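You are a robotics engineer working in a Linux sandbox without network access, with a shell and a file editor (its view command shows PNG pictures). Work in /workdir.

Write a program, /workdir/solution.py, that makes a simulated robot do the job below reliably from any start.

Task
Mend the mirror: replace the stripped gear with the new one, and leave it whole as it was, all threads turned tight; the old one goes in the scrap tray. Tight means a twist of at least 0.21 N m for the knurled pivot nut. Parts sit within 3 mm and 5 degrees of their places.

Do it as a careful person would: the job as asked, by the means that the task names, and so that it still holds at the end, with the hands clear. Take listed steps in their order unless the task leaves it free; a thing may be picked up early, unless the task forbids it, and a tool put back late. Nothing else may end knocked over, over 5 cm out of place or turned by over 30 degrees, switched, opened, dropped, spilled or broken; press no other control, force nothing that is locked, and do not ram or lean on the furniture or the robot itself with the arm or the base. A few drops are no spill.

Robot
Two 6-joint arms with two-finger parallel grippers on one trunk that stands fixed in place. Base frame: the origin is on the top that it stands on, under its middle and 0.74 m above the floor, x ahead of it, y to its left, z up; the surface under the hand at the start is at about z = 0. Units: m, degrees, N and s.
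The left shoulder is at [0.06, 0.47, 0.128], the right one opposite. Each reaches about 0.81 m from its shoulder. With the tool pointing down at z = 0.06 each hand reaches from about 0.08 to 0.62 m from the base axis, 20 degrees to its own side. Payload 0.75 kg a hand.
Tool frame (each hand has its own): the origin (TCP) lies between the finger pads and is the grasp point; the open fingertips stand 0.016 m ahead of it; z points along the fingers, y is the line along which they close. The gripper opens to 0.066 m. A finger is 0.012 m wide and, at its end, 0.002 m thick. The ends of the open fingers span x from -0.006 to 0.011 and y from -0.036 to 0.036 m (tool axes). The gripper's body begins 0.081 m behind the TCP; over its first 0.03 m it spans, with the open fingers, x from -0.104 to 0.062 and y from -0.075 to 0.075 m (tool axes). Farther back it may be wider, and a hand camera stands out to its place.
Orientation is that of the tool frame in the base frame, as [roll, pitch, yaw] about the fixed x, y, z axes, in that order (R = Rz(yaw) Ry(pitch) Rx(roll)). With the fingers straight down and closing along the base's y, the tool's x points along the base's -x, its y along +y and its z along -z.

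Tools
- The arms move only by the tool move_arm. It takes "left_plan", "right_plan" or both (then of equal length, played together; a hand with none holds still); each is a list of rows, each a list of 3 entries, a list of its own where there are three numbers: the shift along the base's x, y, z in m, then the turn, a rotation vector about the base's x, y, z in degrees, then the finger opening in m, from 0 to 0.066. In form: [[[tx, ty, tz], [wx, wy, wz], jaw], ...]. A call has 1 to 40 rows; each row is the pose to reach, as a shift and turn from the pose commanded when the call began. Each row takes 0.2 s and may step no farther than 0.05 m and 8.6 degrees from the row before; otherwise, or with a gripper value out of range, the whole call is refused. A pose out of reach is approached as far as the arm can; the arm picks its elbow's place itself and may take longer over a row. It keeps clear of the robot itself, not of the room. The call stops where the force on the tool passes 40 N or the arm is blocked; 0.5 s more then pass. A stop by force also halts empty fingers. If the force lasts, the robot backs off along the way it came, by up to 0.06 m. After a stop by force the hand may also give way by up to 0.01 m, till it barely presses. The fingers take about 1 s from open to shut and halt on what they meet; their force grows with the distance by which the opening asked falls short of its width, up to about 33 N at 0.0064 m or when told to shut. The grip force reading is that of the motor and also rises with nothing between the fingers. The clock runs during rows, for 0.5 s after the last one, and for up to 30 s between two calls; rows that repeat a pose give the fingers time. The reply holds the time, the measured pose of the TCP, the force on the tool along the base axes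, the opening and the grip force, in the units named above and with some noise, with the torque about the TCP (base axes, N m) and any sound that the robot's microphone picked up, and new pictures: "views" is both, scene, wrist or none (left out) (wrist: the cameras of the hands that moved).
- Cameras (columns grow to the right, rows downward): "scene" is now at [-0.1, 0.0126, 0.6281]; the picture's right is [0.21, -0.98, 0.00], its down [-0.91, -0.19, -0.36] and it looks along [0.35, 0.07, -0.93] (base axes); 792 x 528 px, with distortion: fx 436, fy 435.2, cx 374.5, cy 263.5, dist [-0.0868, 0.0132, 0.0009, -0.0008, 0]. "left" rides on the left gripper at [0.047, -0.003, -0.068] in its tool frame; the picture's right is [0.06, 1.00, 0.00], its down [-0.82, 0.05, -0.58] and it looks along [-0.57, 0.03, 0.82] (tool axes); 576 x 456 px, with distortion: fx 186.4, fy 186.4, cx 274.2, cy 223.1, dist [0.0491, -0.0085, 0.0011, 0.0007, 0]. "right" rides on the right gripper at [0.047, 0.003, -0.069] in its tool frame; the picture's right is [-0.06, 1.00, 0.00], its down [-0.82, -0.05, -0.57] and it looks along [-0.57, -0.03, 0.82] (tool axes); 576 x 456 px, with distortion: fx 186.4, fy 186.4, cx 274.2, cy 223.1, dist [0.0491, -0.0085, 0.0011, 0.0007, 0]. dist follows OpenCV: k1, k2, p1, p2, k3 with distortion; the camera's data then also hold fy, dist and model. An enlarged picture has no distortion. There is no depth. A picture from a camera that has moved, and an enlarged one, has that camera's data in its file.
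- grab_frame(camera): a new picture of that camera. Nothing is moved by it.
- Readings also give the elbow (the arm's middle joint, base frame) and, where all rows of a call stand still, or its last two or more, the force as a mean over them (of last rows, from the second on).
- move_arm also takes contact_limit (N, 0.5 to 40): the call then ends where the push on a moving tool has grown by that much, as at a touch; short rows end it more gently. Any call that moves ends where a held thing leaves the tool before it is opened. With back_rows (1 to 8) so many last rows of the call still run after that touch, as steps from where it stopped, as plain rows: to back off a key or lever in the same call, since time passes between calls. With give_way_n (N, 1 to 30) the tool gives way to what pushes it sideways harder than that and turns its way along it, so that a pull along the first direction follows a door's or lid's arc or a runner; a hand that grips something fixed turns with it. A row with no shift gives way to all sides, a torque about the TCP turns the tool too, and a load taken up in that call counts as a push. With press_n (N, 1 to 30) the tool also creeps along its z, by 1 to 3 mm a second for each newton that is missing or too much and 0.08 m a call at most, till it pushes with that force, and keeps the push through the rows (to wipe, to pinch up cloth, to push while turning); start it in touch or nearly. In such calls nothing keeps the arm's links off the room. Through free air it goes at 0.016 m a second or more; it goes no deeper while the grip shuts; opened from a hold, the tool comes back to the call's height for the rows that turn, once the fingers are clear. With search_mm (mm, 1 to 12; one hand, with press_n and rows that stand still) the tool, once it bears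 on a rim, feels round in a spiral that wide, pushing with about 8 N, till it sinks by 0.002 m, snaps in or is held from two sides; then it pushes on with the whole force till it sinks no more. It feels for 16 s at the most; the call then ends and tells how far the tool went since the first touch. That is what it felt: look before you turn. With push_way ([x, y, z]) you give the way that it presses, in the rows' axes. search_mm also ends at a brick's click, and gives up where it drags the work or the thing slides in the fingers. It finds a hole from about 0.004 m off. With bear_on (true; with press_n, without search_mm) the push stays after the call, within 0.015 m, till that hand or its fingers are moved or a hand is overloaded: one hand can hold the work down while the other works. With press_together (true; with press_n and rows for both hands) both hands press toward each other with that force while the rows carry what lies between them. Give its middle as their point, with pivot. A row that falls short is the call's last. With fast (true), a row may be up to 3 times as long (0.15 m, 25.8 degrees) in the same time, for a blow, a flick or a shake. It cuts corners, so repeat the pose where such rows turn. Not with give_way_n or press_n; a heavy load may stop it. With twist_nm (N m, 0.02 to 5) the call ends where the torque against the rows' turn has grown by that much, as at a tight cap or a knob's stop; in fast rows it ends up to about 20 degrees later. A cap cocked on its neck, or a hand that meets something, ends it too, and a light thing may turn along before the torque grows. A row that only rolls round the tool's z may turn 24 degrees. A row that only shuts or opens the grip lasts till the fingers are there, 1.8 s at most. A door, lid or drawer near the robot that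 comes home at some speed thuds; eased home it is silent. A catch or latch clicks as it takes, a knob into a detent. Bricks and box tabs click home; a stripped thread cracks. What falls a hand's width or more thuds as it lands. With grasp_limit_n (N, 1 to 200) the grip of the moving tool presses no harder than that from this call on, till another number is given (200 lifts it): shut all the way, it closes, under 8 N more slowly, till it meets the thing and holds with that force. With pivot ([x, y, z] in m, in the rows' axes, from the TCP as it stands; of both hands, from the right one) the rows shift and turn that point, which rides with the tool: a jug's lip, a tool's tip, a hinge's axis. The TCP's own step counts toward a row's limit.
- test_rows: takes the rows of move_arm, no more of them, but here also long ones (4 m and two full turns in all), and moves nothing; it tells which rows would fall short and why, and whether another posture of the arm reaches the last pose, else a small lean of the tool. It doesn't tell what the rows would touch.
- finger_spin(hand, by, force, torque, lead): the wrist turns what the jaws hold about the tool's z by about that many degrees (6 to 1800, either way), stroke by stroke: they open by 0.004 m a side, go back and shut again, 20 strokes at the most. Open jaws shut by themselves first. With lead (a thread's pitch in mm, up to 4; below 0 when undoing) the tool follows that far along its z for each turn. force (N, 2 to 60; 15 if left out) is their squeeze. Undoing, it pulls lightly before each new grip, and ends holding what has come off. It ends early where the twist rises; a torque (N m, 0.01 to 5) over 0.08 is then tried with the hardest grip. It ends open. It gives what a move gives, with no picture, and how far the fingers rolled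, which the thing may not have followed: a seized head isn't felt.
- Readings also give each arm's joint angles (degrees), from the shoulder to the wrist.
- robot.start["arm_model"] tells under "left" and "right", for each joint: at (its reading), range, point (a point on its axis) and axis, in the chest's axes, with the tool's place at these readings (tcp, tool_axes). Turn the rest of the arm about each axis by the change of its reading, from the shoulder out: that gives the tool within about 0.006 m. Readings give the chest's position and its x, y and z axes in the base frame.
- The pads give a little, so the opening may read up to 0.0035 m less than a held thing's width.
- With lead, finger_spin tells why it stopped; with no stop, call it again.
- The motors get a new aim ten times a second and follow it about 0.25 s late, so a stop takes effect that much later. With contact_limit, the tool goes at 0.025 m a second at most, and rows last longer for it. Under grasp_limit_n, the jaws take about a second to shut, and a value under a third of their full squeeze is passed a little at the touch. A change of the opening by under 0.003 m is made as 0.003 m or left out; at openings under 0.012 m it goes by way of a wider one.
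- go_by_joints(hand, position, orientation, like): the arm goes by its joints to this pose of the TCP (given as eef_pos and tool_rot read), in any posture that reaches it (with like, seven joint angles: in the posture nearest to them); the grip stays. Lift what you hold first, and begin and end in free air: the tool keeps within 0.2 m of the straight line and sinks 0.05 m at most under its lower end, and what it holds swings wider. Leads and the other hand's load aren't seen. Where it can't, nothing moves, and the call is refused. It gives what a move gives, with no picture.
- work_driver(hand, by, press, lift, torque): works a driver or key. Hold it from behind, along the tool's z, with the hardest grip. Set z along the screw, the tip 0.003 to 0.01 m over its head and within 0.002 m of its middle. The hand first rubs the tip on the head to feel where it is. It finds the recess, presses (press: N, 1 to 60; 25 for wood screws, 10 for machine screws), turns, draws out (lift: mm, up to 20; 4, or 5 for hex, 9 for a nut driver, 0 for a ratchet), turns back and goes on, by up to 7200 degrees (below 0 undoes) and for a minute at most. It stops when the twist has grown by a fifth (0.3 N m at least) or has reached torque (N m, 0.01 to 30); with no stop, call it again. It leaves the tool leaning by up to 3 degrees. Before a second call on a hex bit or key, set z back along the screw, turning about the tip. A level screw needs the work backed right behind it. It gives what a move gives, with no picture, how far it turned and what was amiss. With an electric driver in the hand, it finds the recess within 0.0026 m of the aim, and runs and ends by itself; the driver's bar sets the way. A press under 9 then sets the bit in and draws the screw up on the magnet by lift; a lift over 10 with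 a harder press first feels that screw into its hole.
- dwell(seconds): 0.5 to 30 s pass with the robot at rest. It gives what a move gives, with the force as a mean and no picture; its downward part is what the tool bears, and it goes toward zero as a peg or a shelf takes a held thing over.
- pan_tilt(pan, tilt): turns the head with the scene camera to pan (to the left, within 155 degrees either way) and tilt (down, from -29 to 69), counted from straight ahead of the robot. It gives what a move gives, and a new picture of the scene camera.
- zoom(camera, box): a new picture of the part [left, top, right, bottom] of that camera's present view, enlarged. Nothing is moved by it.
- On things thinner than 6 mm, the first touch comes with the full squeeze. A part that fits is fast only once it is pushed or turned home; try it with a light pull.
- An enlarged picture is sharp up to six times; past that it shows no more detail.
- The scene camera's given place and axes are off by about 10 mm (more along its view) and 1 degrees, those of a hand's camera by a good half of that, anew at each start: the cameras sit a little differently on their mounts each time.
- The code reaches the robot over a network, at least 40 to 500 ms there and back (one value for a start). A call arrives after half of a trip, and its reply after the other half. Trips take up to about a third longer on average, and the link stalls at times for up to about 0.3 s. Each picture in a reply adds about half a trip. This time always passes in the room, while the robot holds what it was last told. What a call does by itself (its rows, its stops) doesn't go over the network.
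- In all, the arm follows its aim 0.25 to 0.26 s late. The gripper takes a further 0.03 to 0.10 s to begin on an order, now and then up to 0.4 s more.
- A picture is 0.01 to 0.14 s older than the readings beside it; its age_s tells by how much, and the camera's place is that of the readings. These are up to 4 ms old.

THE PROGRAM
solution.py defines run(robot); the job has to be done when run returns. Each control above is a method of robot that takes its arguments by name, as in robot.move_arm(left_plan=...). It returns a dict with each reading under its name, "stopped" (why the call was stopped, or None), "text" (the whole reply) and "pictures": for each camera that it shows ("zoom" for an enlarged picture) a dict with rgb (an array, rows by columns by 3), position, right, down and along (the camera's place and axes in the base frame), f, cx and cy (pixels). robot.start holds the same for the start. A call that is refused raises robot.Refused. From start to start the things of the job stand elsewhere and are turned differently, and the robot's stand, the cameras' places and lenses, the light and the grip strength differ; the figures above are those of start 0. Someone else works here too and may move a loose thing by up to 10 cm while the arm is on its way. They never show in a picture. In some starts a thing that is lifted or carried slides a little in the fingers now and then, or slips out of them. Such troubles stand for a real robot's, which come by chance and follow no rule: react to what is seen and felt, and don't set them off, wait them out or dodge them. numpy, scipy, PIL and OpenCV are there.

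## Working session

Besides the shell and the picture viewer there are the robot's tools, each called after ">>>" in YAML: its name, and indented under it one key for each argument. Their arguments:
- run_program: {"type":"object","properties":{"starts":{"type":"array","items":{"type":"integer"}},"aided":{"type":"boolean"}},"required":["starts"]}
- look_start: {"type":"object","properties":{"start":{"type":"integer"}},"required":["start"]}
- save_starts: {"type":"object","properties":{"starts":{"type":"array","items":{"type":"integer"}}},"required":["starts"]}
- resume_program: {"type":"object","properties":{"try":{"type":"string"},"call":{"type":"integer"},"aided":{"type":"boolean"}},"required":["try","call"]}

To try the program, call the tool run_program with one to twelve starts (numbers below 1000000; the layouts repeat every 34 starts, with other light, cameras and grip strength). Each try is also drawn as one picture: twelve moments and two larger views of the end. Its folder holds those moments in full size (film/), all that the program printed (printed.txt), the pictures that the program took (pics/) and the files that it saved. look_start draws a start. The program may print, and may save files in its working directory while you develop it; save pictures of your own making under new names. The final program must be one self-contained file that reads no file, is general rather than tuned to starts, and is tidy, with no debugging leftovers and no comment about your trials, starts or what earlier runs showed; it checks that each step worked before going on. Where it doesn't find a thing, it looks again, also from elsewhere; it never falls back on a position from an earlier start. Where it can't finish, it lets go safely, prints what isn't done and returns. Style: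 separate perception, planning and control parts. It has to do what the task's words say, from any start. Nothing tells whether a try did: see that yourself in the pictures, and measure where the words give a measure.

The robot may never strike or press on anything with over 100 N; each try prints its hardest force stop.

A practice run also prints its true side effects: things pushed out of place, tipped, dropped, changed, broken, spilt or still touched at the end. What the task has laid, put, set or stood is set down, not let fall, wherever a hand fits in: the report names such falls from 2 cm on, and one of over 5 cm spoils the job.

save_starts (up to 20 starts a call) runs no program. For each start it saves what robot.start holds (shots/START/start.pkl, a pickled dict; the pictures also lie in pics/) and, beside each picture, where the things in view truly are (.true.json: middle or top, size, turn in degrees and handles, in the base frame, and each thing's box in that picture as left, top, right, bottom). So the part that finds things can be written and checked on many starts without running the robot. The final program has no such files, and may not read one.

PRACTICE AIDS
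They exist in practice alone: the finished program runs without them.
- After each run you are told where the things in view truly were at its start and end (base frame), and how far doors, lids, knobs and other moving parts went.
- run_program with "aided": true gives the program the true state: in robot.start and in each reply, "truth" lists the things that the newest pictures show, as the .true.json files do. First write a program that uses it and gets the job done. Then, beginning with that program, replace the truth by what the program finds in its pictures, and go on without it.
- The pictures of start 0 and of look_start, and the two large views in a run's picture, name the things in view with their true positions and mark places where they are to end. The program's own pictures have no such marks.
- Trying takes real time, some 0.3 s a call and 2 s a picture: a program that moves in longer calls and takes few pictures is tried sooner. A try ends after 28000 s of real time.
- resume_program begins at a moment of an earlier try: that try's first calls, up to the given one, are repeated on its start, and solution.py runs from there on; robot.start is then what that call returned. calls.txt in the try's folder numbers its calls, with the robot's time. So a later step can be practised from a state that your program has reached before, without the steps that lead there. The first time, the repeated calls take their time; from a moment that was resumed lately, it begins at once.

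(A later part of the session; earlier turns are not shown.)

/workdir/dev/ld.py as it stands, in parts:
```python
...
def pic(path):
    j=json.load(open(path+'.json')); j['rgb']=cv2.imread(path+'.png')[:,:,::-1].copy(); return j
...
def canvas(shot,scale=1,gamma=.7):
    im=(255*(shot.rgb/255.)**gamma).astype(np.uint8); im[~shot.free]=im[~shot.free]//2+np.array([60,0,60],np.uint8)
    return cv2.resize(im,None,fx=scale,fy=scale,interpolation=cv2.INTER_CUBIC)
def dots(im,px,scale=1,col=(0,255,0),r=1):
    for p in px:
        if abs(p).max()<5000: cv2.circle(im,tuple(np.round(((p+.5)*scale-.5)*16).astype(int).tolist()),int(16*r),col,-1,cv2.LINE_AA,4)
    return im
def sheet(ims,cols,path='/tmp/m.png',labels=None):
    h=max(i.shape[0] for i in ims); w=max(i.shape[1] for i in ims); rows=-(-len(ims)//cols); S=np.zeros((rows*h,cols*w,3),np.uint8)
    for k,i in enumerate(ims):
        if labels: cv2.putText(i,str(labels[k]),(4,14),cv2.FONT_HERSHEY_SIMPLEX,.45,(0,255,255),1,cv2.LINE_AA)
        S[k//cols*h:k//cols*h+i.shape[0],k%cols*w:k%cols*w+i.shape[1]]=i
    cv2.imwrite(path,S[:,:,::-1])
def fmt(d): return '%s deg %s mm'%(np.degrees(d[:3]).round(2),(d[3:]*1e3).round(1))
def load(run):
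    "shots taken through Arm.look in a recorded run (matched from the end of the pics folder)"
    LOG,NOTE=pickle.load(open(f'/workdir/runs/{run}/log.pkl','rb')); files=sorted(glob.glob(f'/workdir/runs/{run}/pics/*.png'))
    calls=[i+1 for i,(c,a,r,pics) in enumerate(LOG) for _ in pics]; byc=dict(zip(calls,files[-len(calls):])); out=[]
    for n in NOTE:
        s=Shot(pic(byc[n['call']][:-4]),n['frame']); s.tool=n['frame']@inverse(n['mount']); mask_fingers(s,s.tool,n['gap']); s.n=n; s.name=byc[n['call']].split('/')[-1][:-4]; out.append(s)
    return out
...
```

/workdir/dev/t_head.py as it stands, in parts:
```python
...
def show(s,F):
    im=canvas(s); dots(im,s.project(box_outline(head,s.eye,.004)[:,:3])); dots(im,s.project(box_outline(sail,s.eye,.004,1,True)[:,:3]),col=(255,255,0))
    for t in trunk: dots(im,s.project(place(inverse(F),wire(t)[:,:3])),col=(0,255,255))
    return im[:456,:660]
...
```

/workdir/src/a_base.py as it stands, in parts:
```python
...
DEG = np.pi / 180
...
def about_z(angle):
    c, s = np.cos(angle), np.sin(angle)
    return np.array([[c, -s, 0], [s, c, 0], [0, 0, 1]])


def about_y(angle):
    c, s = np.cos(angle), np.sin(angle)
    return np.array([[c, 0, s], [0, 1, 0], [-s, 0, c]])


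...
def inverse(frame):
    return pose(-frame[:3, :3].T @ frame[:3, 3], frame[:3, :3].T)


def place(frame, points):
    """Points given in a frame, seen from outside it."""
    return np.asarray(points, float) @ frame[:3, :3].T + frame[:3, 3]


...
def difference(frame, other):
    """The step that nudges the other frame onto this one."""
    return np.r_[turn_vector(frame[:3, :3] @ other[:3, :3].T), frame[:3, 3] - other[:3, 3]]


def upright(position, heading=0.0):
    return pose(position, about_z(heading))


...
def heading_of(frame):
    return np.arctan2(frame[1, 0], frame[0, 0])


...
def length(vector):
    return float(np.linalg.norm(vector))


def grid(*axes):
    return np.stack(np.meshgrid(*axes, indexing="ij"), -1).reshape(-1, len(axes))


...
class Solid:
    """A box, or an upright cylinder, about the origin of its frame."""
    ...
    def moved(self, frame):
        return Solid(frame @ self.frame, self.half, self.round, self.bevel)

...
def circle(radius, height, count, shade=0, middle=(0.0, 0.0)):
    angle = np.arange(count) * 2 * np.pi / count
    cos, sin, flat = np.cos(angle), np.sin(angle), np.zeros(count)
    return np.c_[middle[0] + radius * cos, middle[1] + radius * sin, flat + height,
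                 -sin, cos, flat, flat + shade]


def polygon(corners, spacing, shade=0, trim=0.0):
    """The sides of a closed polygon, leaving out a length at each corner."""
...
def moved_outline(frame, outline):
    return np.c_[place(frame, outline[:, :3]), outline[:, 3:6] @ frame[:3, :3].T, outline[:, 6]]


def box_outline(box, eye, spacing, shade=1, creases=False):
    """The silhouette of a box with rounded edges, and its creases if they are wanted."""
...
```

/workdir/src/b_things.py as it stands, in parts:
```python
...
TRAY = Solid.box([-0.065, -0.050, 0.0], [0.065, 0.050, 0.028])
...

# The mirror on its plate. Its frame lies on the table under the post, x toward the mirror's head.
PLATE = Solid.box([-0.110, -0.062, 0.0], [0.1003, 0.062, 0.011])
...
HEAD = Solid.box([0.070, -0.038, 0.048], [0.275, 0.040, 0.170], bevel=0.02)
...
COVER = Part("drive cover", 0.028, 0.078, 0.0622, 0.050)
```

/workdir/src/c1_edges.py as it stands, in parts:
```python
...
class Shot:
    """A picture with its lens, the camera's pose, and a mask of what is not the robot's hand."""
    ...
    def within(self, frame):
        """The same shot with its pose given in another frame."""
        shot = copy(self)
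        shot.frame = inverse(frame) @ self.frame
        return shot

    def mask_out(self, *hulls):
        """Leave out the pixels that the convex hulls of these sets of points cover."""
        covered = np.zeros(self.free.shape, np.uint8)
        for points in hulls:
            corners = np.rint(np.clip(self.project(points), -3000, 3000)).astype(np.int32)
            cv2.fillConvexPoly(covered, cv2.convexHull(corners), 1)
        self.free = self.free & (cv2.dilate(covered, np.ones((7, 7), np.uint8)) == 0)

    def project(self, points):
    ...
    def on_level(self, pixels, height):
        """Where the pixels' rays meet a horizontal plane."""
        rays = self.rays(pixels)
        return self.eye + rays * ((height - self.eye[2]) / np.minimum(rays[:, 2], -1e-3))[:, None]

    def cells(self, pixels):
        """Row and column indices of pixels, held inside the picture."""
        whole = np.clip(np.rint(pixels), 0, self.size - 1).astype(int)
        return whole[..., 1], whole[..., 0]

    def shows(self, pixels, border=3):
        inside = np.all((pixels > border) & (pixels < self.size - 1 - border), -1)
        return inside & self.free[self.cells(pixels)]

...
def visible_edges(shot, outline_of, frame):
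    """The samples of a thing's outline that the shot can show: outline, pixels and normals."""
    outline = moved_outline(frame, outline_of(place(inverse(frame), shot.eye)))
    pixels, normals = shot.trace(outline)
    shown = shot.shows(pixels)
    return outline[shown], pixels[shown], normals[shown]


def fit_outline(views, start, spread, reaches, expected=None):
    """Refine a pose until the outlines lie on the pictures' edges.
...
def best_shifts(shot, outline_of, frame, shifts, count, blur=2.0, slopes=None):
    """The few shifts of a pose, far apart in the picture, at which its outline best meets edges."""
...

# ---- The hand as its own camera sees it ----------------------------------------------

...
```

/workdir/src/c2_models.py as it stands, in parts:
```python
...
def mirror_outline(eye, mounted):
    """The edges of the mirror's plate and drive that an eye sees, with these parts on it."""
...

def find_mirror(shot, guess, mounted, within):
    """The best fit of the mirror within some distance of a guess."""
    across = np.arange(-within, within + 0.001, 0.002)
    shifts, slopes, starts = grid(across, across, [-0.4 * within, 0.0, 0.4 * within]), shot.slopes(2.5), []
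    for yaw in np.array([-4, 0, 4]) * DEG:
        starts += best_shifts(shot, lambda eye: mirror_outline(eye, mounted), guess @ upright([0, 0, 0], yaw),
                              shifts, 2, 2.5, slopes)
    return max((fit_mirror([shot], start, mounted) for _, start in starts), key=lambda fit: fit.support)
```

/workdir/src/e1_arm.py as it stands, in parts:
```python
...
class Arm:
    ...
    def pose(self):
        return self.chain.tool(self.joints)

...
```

View /tmp/m.png

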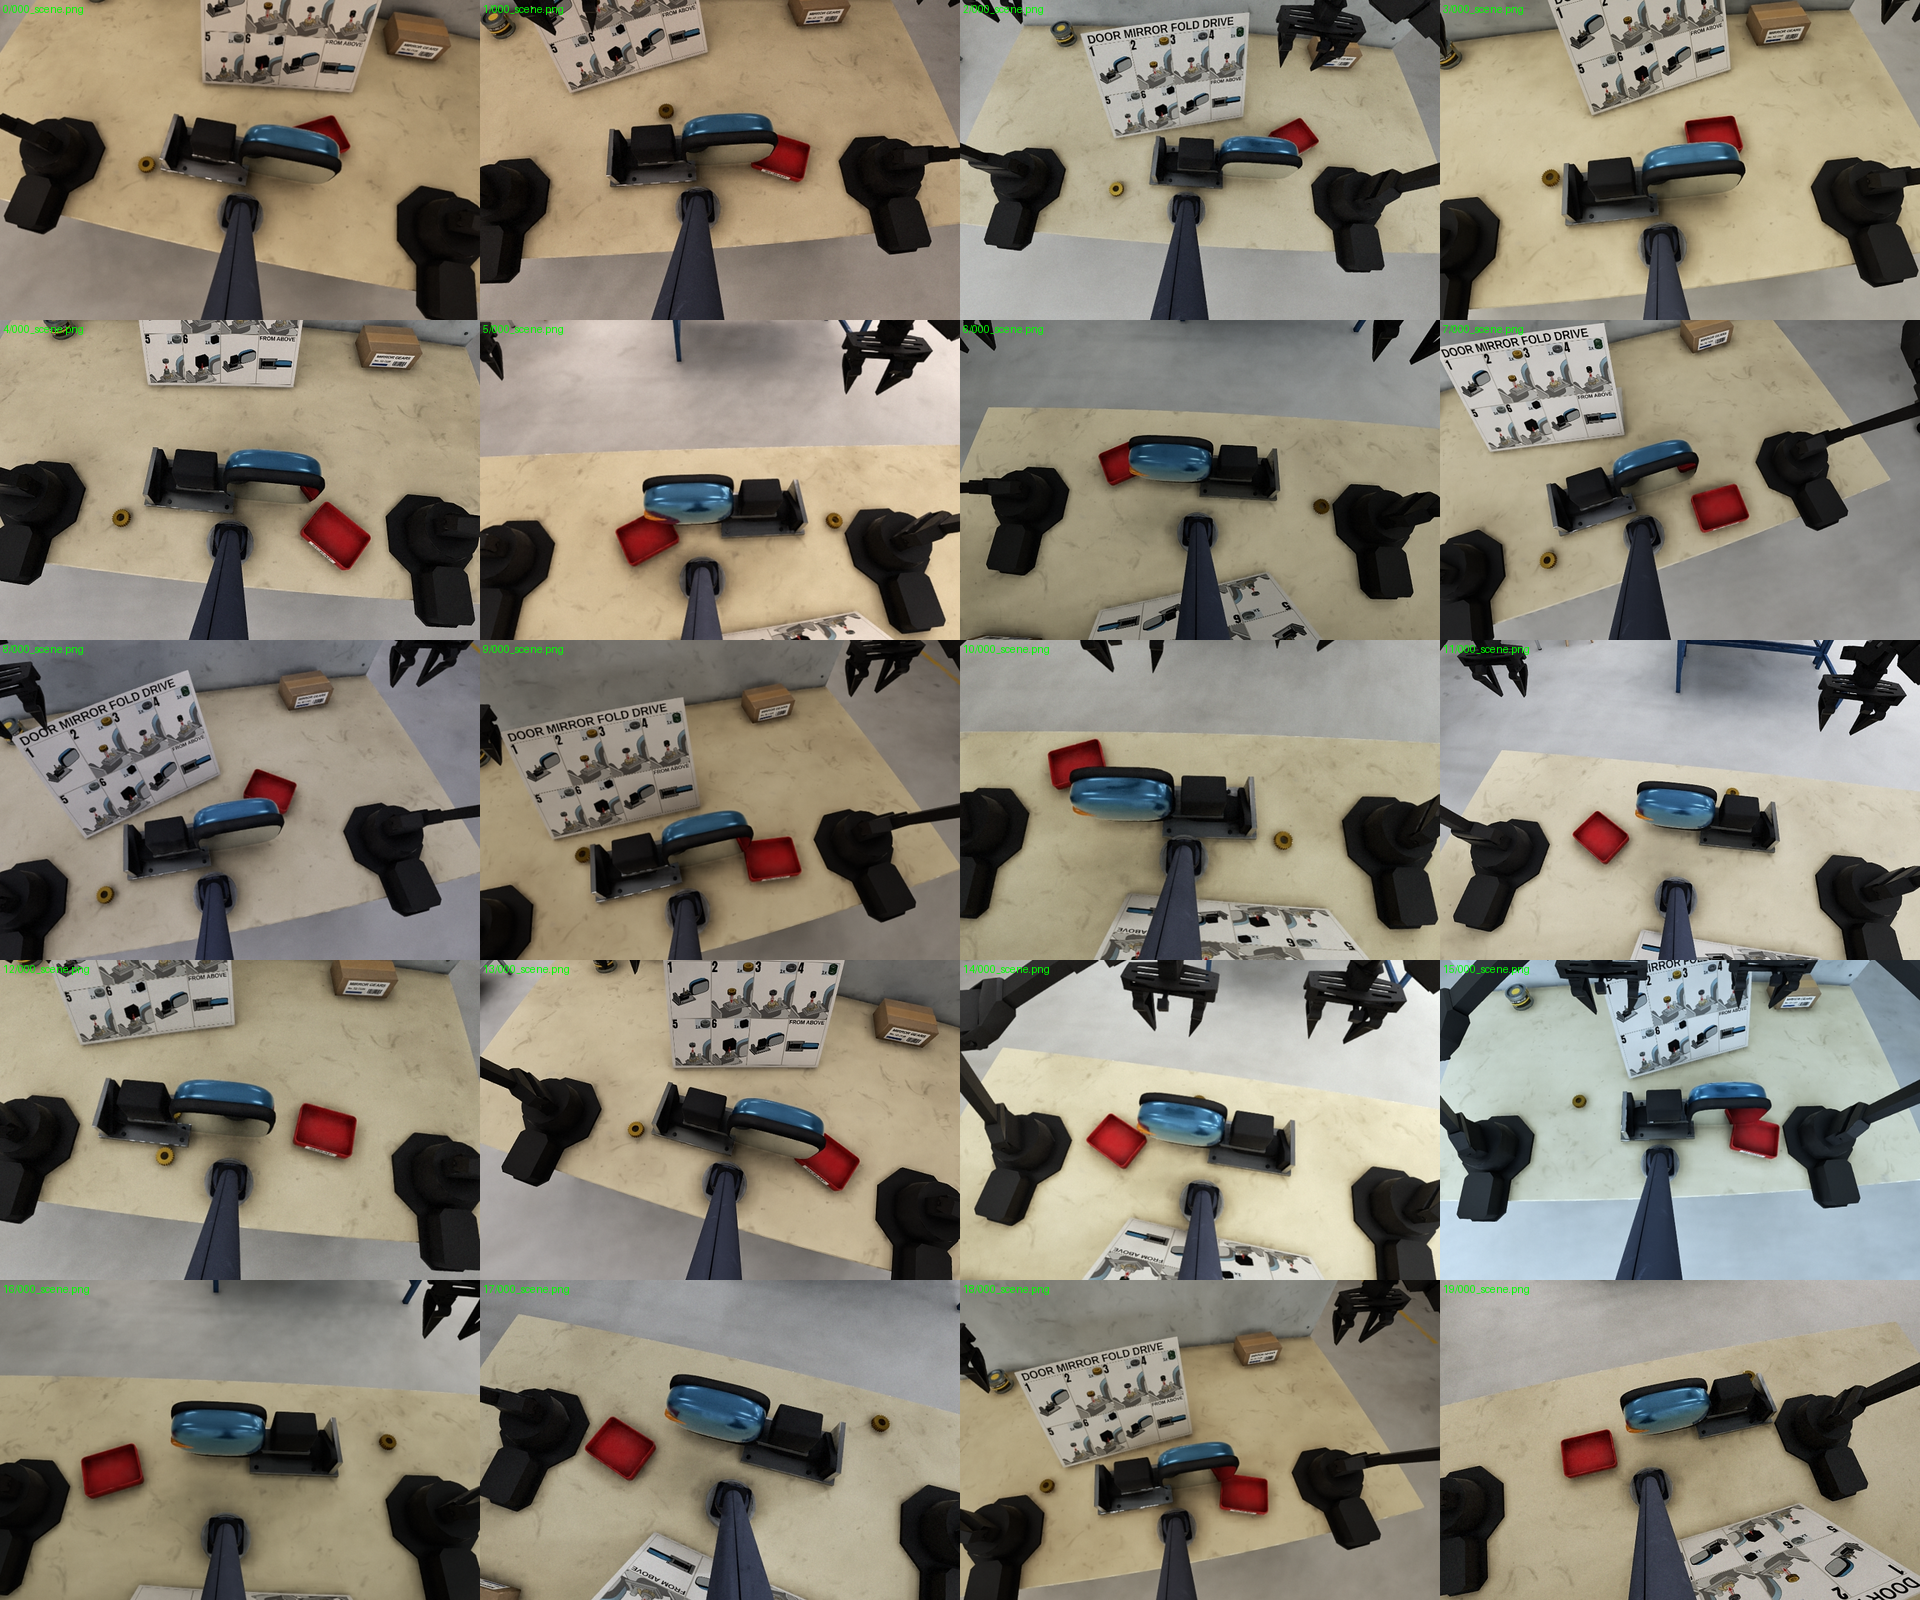

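```bash
cd /workdir/dev && cat > t_col.py <<'E'
from ld import *
ims=[]
for s in (0,5,8,9,14,15):
    S=Shot(pic(f'../shots/{s}/pics/000_scene'))
    px=S.project(np.c_[grid(np.arange(-.06,.3,.01),np.arange(-.34,.34,.01)),np.zeros(36*68)]); px=px[S.shows(px)]
    L=np.log(cv2.GaussianBlur(S.rgb.astype(np.float32),(0,0),1)+8); t=np.median(L[S.cells(px)],0); R=L-t
    rb,rg,v=R[...,0]-R[...,2],R[...,0]-R[...,1],R.mean(2)
    cm=lambda a,k:cv2.applyColorMap(np.clip(128+a*k,0,255).astype(np.uint8),cv2.COLORMAP_TURBO)[:,:,::-1]
    ims+=[cv2.resize(i,None,fx=.62,fy=.62,interpolation=cv2.INTER_AREA) for i in(S.rgb,cm(rb,200),cm(rg,400),cm(v,128))]
    print(s,np.exp(t)-8)
sheet(ims,4)
for s in range(20):
    T={}
    for c in('scene','left','right'):
        for t in json.load(open(f'../shots/{s}/pics/000_{c}.true.json'))['things']: T[t['name']]=t
    print(s,*[(n[:9],t.get('centre',t.get('top'))[:2],t['yaw']) for n,t in T.items() if n not in('paint tin','parts box')])
E
python3 t_col.py
```

```text
0 [165.8049 143.0637 108.3887]
5 [179.6361 156.5758 127.9736]
8 [144.1135 134.2345 124.852 ]
9 [129.6739 112.3873  92.6277]
14 [199.278  188.8418 155.9937]
15 [165.618  175.4296 164.4971]
0 ('new gear', [0.078, 0.246], -74.0) ('drive cov', [0.135, 0.085], -90.0) ('scrap', [0.227, -0.158], -59.0)
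1 ('new gear', [0.274, 0.071], -25.0) ('drive cov', [0.135, 0.085], -90.0) ('scrap', [0.121, -0.213], -113.0) ('leaflet', [0.509, 0.172], -74.0) ('scrap tra', [0.121, -0.213], -113.0)
2 ('new gear', [0.051, 0.201], 133.0) ('drive cov', [0.135, -0.015], -90.0) ('scrap', [0.245, -0.322], -58.0) ('scrap tra', [0.245, -0.322], -58.0) ('leaflet', [0.36, 0.06], -75.0)
3 ('new gear', [0.193, 0.251], 107.0) ('drive cov', [0.135, 0.085], -90.0) ('scrap', [0.256, -0.154], -88.0)
4 ('new gear', [0.036, 0.257], -169.0) ('drive cov', [0.135, 0.085], -90.0) ('scrap', [0.042, -0.235], -127.0)
5 ('new gear', [0.135, -0.347], 78.0) ('drive cov', [0.165, -0.135], 90.0) ('scrap', [0.111, 0.131], 118.0)
6 ('new gear', [0.092, -0.332], -130.0) ('drive cov', [0.165, -0.085], 90.0) ('scrap', [0.191, 0.214], 119.0) ('scrap tra', [0.191, 0.214], 119.0)
7 ('new gear', [0.022, 0.25], 7.0) ('drive cov', [0.135, 0.085], -90.0) ('scrap', [0.008, -0.208], -93.0) ('leaflet', [0.451, 0.155], -102.0)
8 ('new gear', [0.046, 0.266], 71.0) ('drive cov', [0.135, 0.085], -90.0) ('scrap', [0.254, -0.197], -125.0) ('leaflet', [0.365, 0.161], -71.0) ('scrap tra', [0.254, -0.197], -125.0)
9 ('new gear', [0.202, 0.24], -84.0) ('drive cov', [0.135, 0.085], -90.0) ('scrap', [0.077, -0.231], -97.0) ('leaflet', [0.368, 0.119], -89.0)
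10 ('new gear', [0.05, -0.22], 73.0) ('drive cov', [0.115, -0.035], 90.0) ('scrap', [0.228, 0.267], 109.0) ('scrap tra', [0.228, 0.267], 109.0)
11 ('new gear', [0.331, -0.145], 112.0) ('drive cov', [0.215, -0.135], 90.0) ('scrap', [0.14, 0.223], 59.0)
12 ('new gear', [0.046, 0.147], -4.0) ('drive cov', [0.135, 0.185], -90.0) ('scrap', [0.141, -0.206], -101.0) ('leaflet', [0.467, 0.255], -75.0) ('scrap tra', [0.141, -0.206], -101.0)
13 ('new gear', [0.072, 0.251], -59.0) ('drive cov', [0.135, 0.085], -90.0) ('scrap', [0.127, -0.229], -115.0) ('leaflet', [0.43, 0.05], -73.0) ('scrap tra', [0.127, -0.229], -115.0)
14 ('new gear', [0.273, 0.048], -29.0) ('drive cov', [0.165, -0.085], 90.0) ('scrap', [0.119, 0.241], 66.0) ('scrap tra', [0.119, 0.241], 66.0)
15 ('new gear', [0.201, 0.241], 35.0) ('drive cov', [0.135, -0.015], -90.0) ('scrap', [0.068, -0.271], -107.0) ('leaflet', [0.428, -0.083], -73.0) ('scrap tra', [0.068, -0.271], -107.0)
16 ('new gear', [0.252, -0.404], 66.0) ('drive cov', [0.215, -0.135], 90.0) ('scrap', [0.141, 0.27], 112.0) ('scrap tra', [0.141, 0.27], 112.0)
17 ('new gear', [0.288, -0.309], 2.0) ('drive cov', [0.165, -0.085], 90.0) ('scrap', [0.06, 0.265], 73.0) ('scrap tra', [0.06, 0.265], 73.0)
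18 ('new gear', [0.18, 0.366], -35.0) ('drive cov', [0.135, 0.085], -90.0) ('scrap', [0.061, -0.199], -108.0) ('leaflet', [0.357, 0.126], -83.0)
19 ('new gear', [0.257, -0.347], -174.0) ('drive cov', [0.165, -0.235], 90.0) ('scrap', [0.126, 0.136], 91.0)
```

View /tmp/m.png

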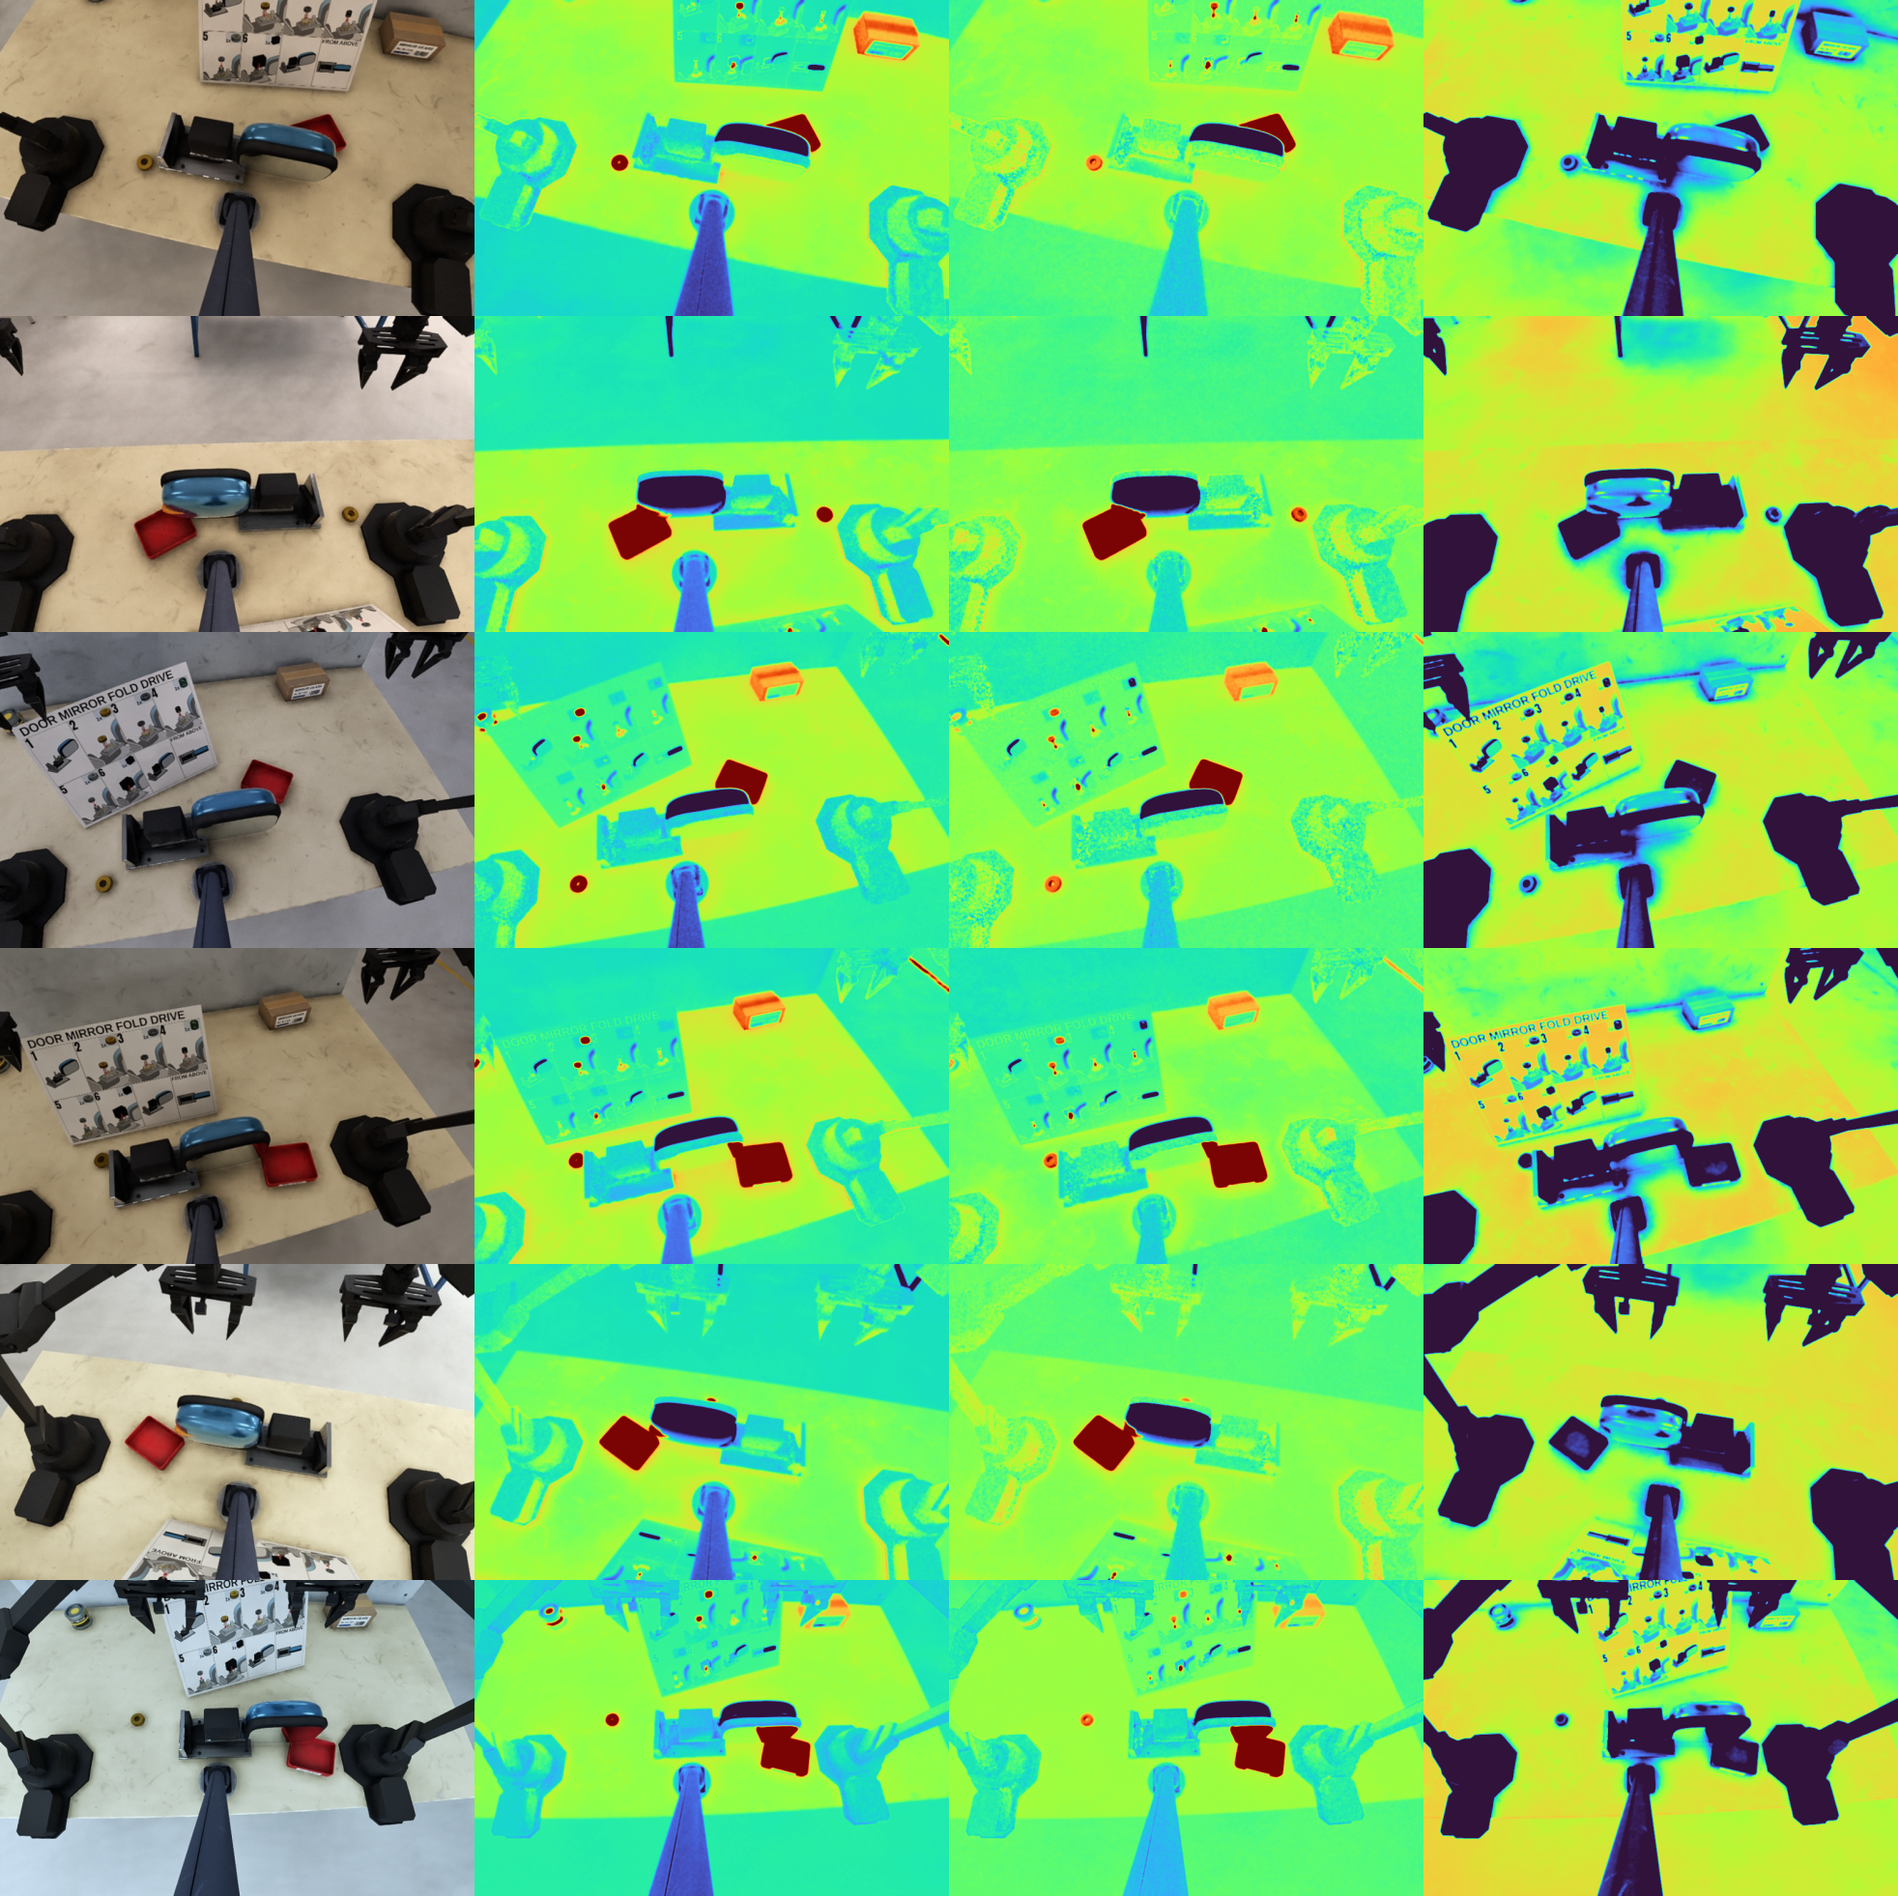

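```bash
cd /workdir && python3 - <<'E'
import re
p='src/c1_edges.py'; s=open(p).read()
s=s.replace('''    def mask_out(self, *hulls):''','''    def showing(self, region):
        """The same shot with a region of its pixels drawn dark on white."""
        shot = copy(self)
        shot.tone = cv2.GaussianBlur(np.dstack([0.5 * ~region] * 3).astype(np.float32), (0, 0), 1.0)
        return shot

    def mask_out(self, *hulls):''')
s=s.replace('''# ---- The hand as its own camera sees it''','''def search_outline(shot, outline_of, guess, within, turns, spread, blur=2.5):
    """The best fit of an outline near a guess: within some distance sideways and in height, at several turns."""
    step = max(within[0] / 40, 0.8 * blur * length(shot.eye - guess[:3, 3]) / shot.focal[0])
    across = np.arange(-within[0], within[0] + step / 2, step)
    shifts, slopes, starts = grid(across, across, np.unique([-within[1], 0, within[1]])), shot.slopes(blur), []
    for angle in turns:
        starts += best_shifts(shot, outline_of, guess @ upright([0, 0, 0], angle), shifts, 2, blur, slopes)
    starts.sort(key=lambda start: -start[0])
    fits = [fit_outline([(shot, outline_of)], start, spread, (10, 7, 5, 3, 2, 2)) for _, start in starts[:6]]
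    return max(fits, key=lambda fit: fit.support * fit.seen / (fit.seen + 20))


# ---- The hand as its own camera sees it''')
open(p,'w').write(s)
p='src/c2_models.py'; s=open(p).read()
i=s.index('def find_mirror')
s=s[:i]+'''def find_mirror(shot, guess, mounted, within):
    """The best fit of the mirror within some distance of a guess."""
    return search_outline(shot, lambda eye: mirror_outline(eye, mounted), guess, (within, 0.4 * within),
                          np.array([-4, 0, 4]) * DEG, [0.03] * 3 + [0.015] * 3)
'''
open(p,'w').write(s)
p='src/b_things.py'; s=open(p).read()
s=s.replace('''# The mirror on its plate.''','''# The board with the repair leaflet. Its frame lies under the middle of its front edge, x toward its back.
BOARD = (Solid(pose([0.0, 0.0, 0.0], about_y(27 * DEG)) @ pose([0.02, 0.0, 0.149]), [0.02, 0.21, 0.149]),
         Solid.box([0.07, -0.21, 0.0], [0.20, 0.21, 0.14]))

# The mirror on its plate.''')
open(p,'w').write(s)
E
cat > src/c3_scene.py <<'E'


# ---- The bench as a whole ------------------------------------------------------------

ON_TABLE = [0.003, 0.003, 0.2, 0.03, 0.03, 0.002]
WORK_AREA = grid(np.arange(-0.06, 0.481, 0.02), np.arange(-0.44, 0.441, 0.02), [0.0])


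class Colours:
    """Masks of a shot's pixels, told apart by how their colour differs from the table's."""

    def __init__(self, shot):
        logs = np.log(cv2.GaussianBlur(shot.rgb.astype(np.float32), (0, 0), 1.0) + 8)
        pixels = shot.project(WORK_AREA[WORK_AREA[:, 0] < 0.3])
        pixels = pixels[shot.shows(pixels)]
        samples = logs[shot.cells(pixels)] if len(pixels) > 30 else logs[shot.free]
        samples = samples[samples.sum(1) >= np.median(samples.sum(1))]
        red, green, blue = np.moveaxis(logs - np.median(samples, 0), 2, 0)
        warmth, light = red - blue, (red + green + blue) / 3
        self.table = (warmth > -0.11) & (warmth < 0.25) & (light > -0.75)
        self.paper = (warmth <= -0.11) & (light > -0.35)
        self.blue = (red - green < -0.3) & (blue > green)
        self.red = red - green > 0.7
        self.gold = (warmth > 0.45) & (green - blue > 1.2 * (red - green))
        self.green = (green - red > 0.3) & (green - blue > 0.05)
        self.ink = light < -0.8


def blobs(shot, mask, height):
    """The patches of a mask, largest first, each as its area and its points on a level."""
    labels, count = ndimage.label(mask & shot.free)
    found = []
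    for index, box in enumerate(ndimage.find_objects(labels), 1):
        rows, columns = np.nonzero(labels[box] == index)
        if len(rows) >= 6:
            pixels = np.c_[columns + box[1].start, rows + box[0].start]
            points = shot.on_level(pixels[::1 + len(rows) // 500], height)
            way = points.mean(0) - shot.eye
            area = len(rows) * (way @ shot.frame[:3, 2]) ** 3 / abs(way[2]) / shot.focal.prod()
            if abs(points.mean(0)[:2] - WORK_AREA.mean(0)[:2]).max() < 0.55:
                found.append((area, points))
    return sorted(found, key=lambda blob: -blob[0])


def solid_corners(solid):
    return place(solid.frame, grid(*np.c_[-solid.half, solid.half]))


def spot_mirror(shot, mounted):
    """The mirror's pose in a wide view, found by way of its blue head; None if it does not show."""
    fits = []
    for area, points in blobs(shot, Colours(shot).blue, 0.14)[:2]:
        if area < 0.002:
            break
        long_way = np.linalg.svd(points - points.mean(0), full_matrices=False)[2][0]
        for way in (long_way, -long_way):
            guess = upright(points.mean(0) * [1, 1, 0] - 0.17 * way, np.arctan2(way[1], way[0]))
            fits.append(find_mirror(shot, guess, mounted, 0.05))
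    best = max(fits, key=lambda fit: fit.support, default=None)
    note("spot mirror", [round(f.support, 2) for f in fits])
    return best.frame if best and best.support > 0.5 else None


def spot_tray(shot, mirror):
    """The red tray's pose; the mirror's head is left out, since it reflects the tray."""
    red = Colours(shot).red
    shot = shot.showing(red)
    shot.mask_out(solid_corners(HEAD.moved(mirror)))
    for area, points in blobs(shot, red, 0.02)[:1]:
        fit = search_outline(shot, lambda eye: box_outline(TRAY, eye, 0.004), upright(points.mean(0) * [1, 1, 0]),
                             (0.05, 0.0), np.arange(0, 180, 10) * DEG, ON_TABLE, 3.5)
        note("spot tray", area, fit, fit.frame)
        if area > 0.002 and fit.support > 0.5 and fit.seen > 25:
            return fit.frame
    return None


def spot_board(shot, mirror):
    """The pose of the leaflet's board beside the mirror, or None: a printed sheet with table round its foot."""
    colours = Colours(shot)
    printed = cv2.dilate((cv2.dilate(colours.paper.astype(np.uint8), np.ones((5, 5))) & colours.ink), np.ones((35, 35)))
    sheet = (printed > 0) & ~colours.table
    slope = about_y(27 * DEG).T
    inside = grid([0.0], np.linspace(-0.2, 0.2, 9), [0.01, 0.05, 0.1, 0.15]) @ slope
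    outside = np.vstack([grid([-0.01], np.linspace(-0.2, 0.2, 9), [0.0]),
                         grid([0.0], [-0.22, 0.22], [0.01, 0.05, 0.1, 0.15]) @ slope])
    best = (0.75, None)
    for side in (-1, 1):
        places = place(mirror, grid(np.arange(-0.35, 0.351, 0.01), side * np.arange(0.08, 0.5, 0.01), [0.0]))
        for heading in heading_of(mirror) + side * np.arange(60, 121, 4) * DEG:
            merits = 0
            for points, mask in ((inside, sheet), (outside, colours.table)):
                pixels = shot.project(places[:, None] + points @ about_z(heading).T)
                shown = shot.shows(pixels)
                merits = merits + (mask[shot.cells(pixels)] & shown).sum(1) / (shown.sum(1) + 2) / 2
            if merits.max() > best[0]:
                best = (merits.max(), upright(places[merits.argmax()], heading))
    note("spot board", float(best[0]))
    return best[1]


def spot_bare_table(shot):
    """The places of the work area that have nothing but table round them."""
    table = cv2.morphologyEx(Colours(shot).table.astype(np.uint8), cv2.MORPH_CLOSE, np.ones((3, 3))) > 0
    around = np.vstack([circle(radius, 0.0, 14)[:, :3] for radius in (0.008, 0.020, 0.032)])
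    pixels = shot.project(WORK_AREA[:, None] + around)
    return WORK_AREA[(table[shot.cells(pixels)] & shot.shows(pixels)).all(1)]
E
cat > dev/t_scene.py <<'E'
from ld import *
def note(*a): print('  ',*[('%.2f/%d'%(x.support,x.seen) if isinstance(x,Fit) else '' if isinstance(x,np.ndarray) else '%.4f'%x if isinstance(x,float) else x) for x in a],end='')
ims=[]; lab=[]
for s in map(int,sys.argv[1:]):
    T={}
    for c in('scene','left','right'):
        for t in json.load(open(f'../shots/{s}/pics/000_{c}.true.json'))['things']: T[t['name']]=t
    S=Shot(pic(f'../shots/{s}/pics/000_scene')); t0=time.time(); print(s,end='')
    M=spot_mirror(S,[COVER]); im=canvas(S); c=T['drive cover']; G=upright(np.r_[c['centre'][:2],0],c['yaw']*DEG)@pose([-.016,0,0])
    if M is None: print(' NO MIRROR'); M=G
    dots(im,visible_edges(S,lambda e:mirror_outline(e,[COVER]),M)[1]); d=fmt(difference(M,G)); M=upright(M[:3,3]*[1,1,0],heading_of(M))
    Y=spot_tray(S,M); B=spot_board(S,M); print(' %.1fs'%(time.time()-t0)); print('    M',d,end='')
    if Y is not None: dots(im,S.project(moved_outline(Y,box_outline(TRAY,place(inverse(Y),S.eye),.008))[:,:3])); print(' T',((Y[:2,3]-T['scrap']['top'][:2])*1e3).round(),round((np.degrees(heading_of(Y))-T['scrap']['yaw']+90)%180-90),end='')
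    if B is not None:
        dots(im,S.project(place(B,polygon(np.array([[0,-.21,0],[0,.21,0],[0,.21,.297],[0,-.21,.297]])@about_y(27*DEG).T,.01)[:,:3])),col=(255,0,255))
        if 'leaflet' in T: print(' B',(place(inverse(B),np.r_[T['leaflet']['centre'][:2],0])*1e3).round(),round(np.degrees(heading_of(B))-90-T['leaflet']['yaw']),end='')
    dots(im,S.project(spot_bare_table(S)),col=(0,0,255),r=1.5)
    g=blobs(S,Colours(S).gold,.01); print(' G',[(round(a*1e4,1),((p.mean(0)[:2]-T['new gear']['centre'][:2])*1e3).round().tolist()) for a,p in g[:3]])
    ims.append(cv2.resize(im,None,fx=.62,fy=.62,interpolation=cv2.INTER_AREA)); lab.append(s)
sheet(ims,4,labels=lab)
E
cd dev && python3 t_scene.py $(seq 0 19)
```

```text
0Traceback (most recent call last):
  File "/workdir/dev/t_scene.py", line 9, in <module>
    M=spot_mirror(S,[COVER]); im=canvas(S); c=T['drive cover']; G=upright(np.r_[c['centre'][:2],0],c['yaw']*DEG)@pose([-.016,0,0])
  File "/workdir/src/c3_scene.py", line 60, in spot_mirror
    note("spot mirror", [round(f.support, 2) for f in fits])
    ^^^^
NameError: name 'note' is not defined. Did you mean: 'None'?
```

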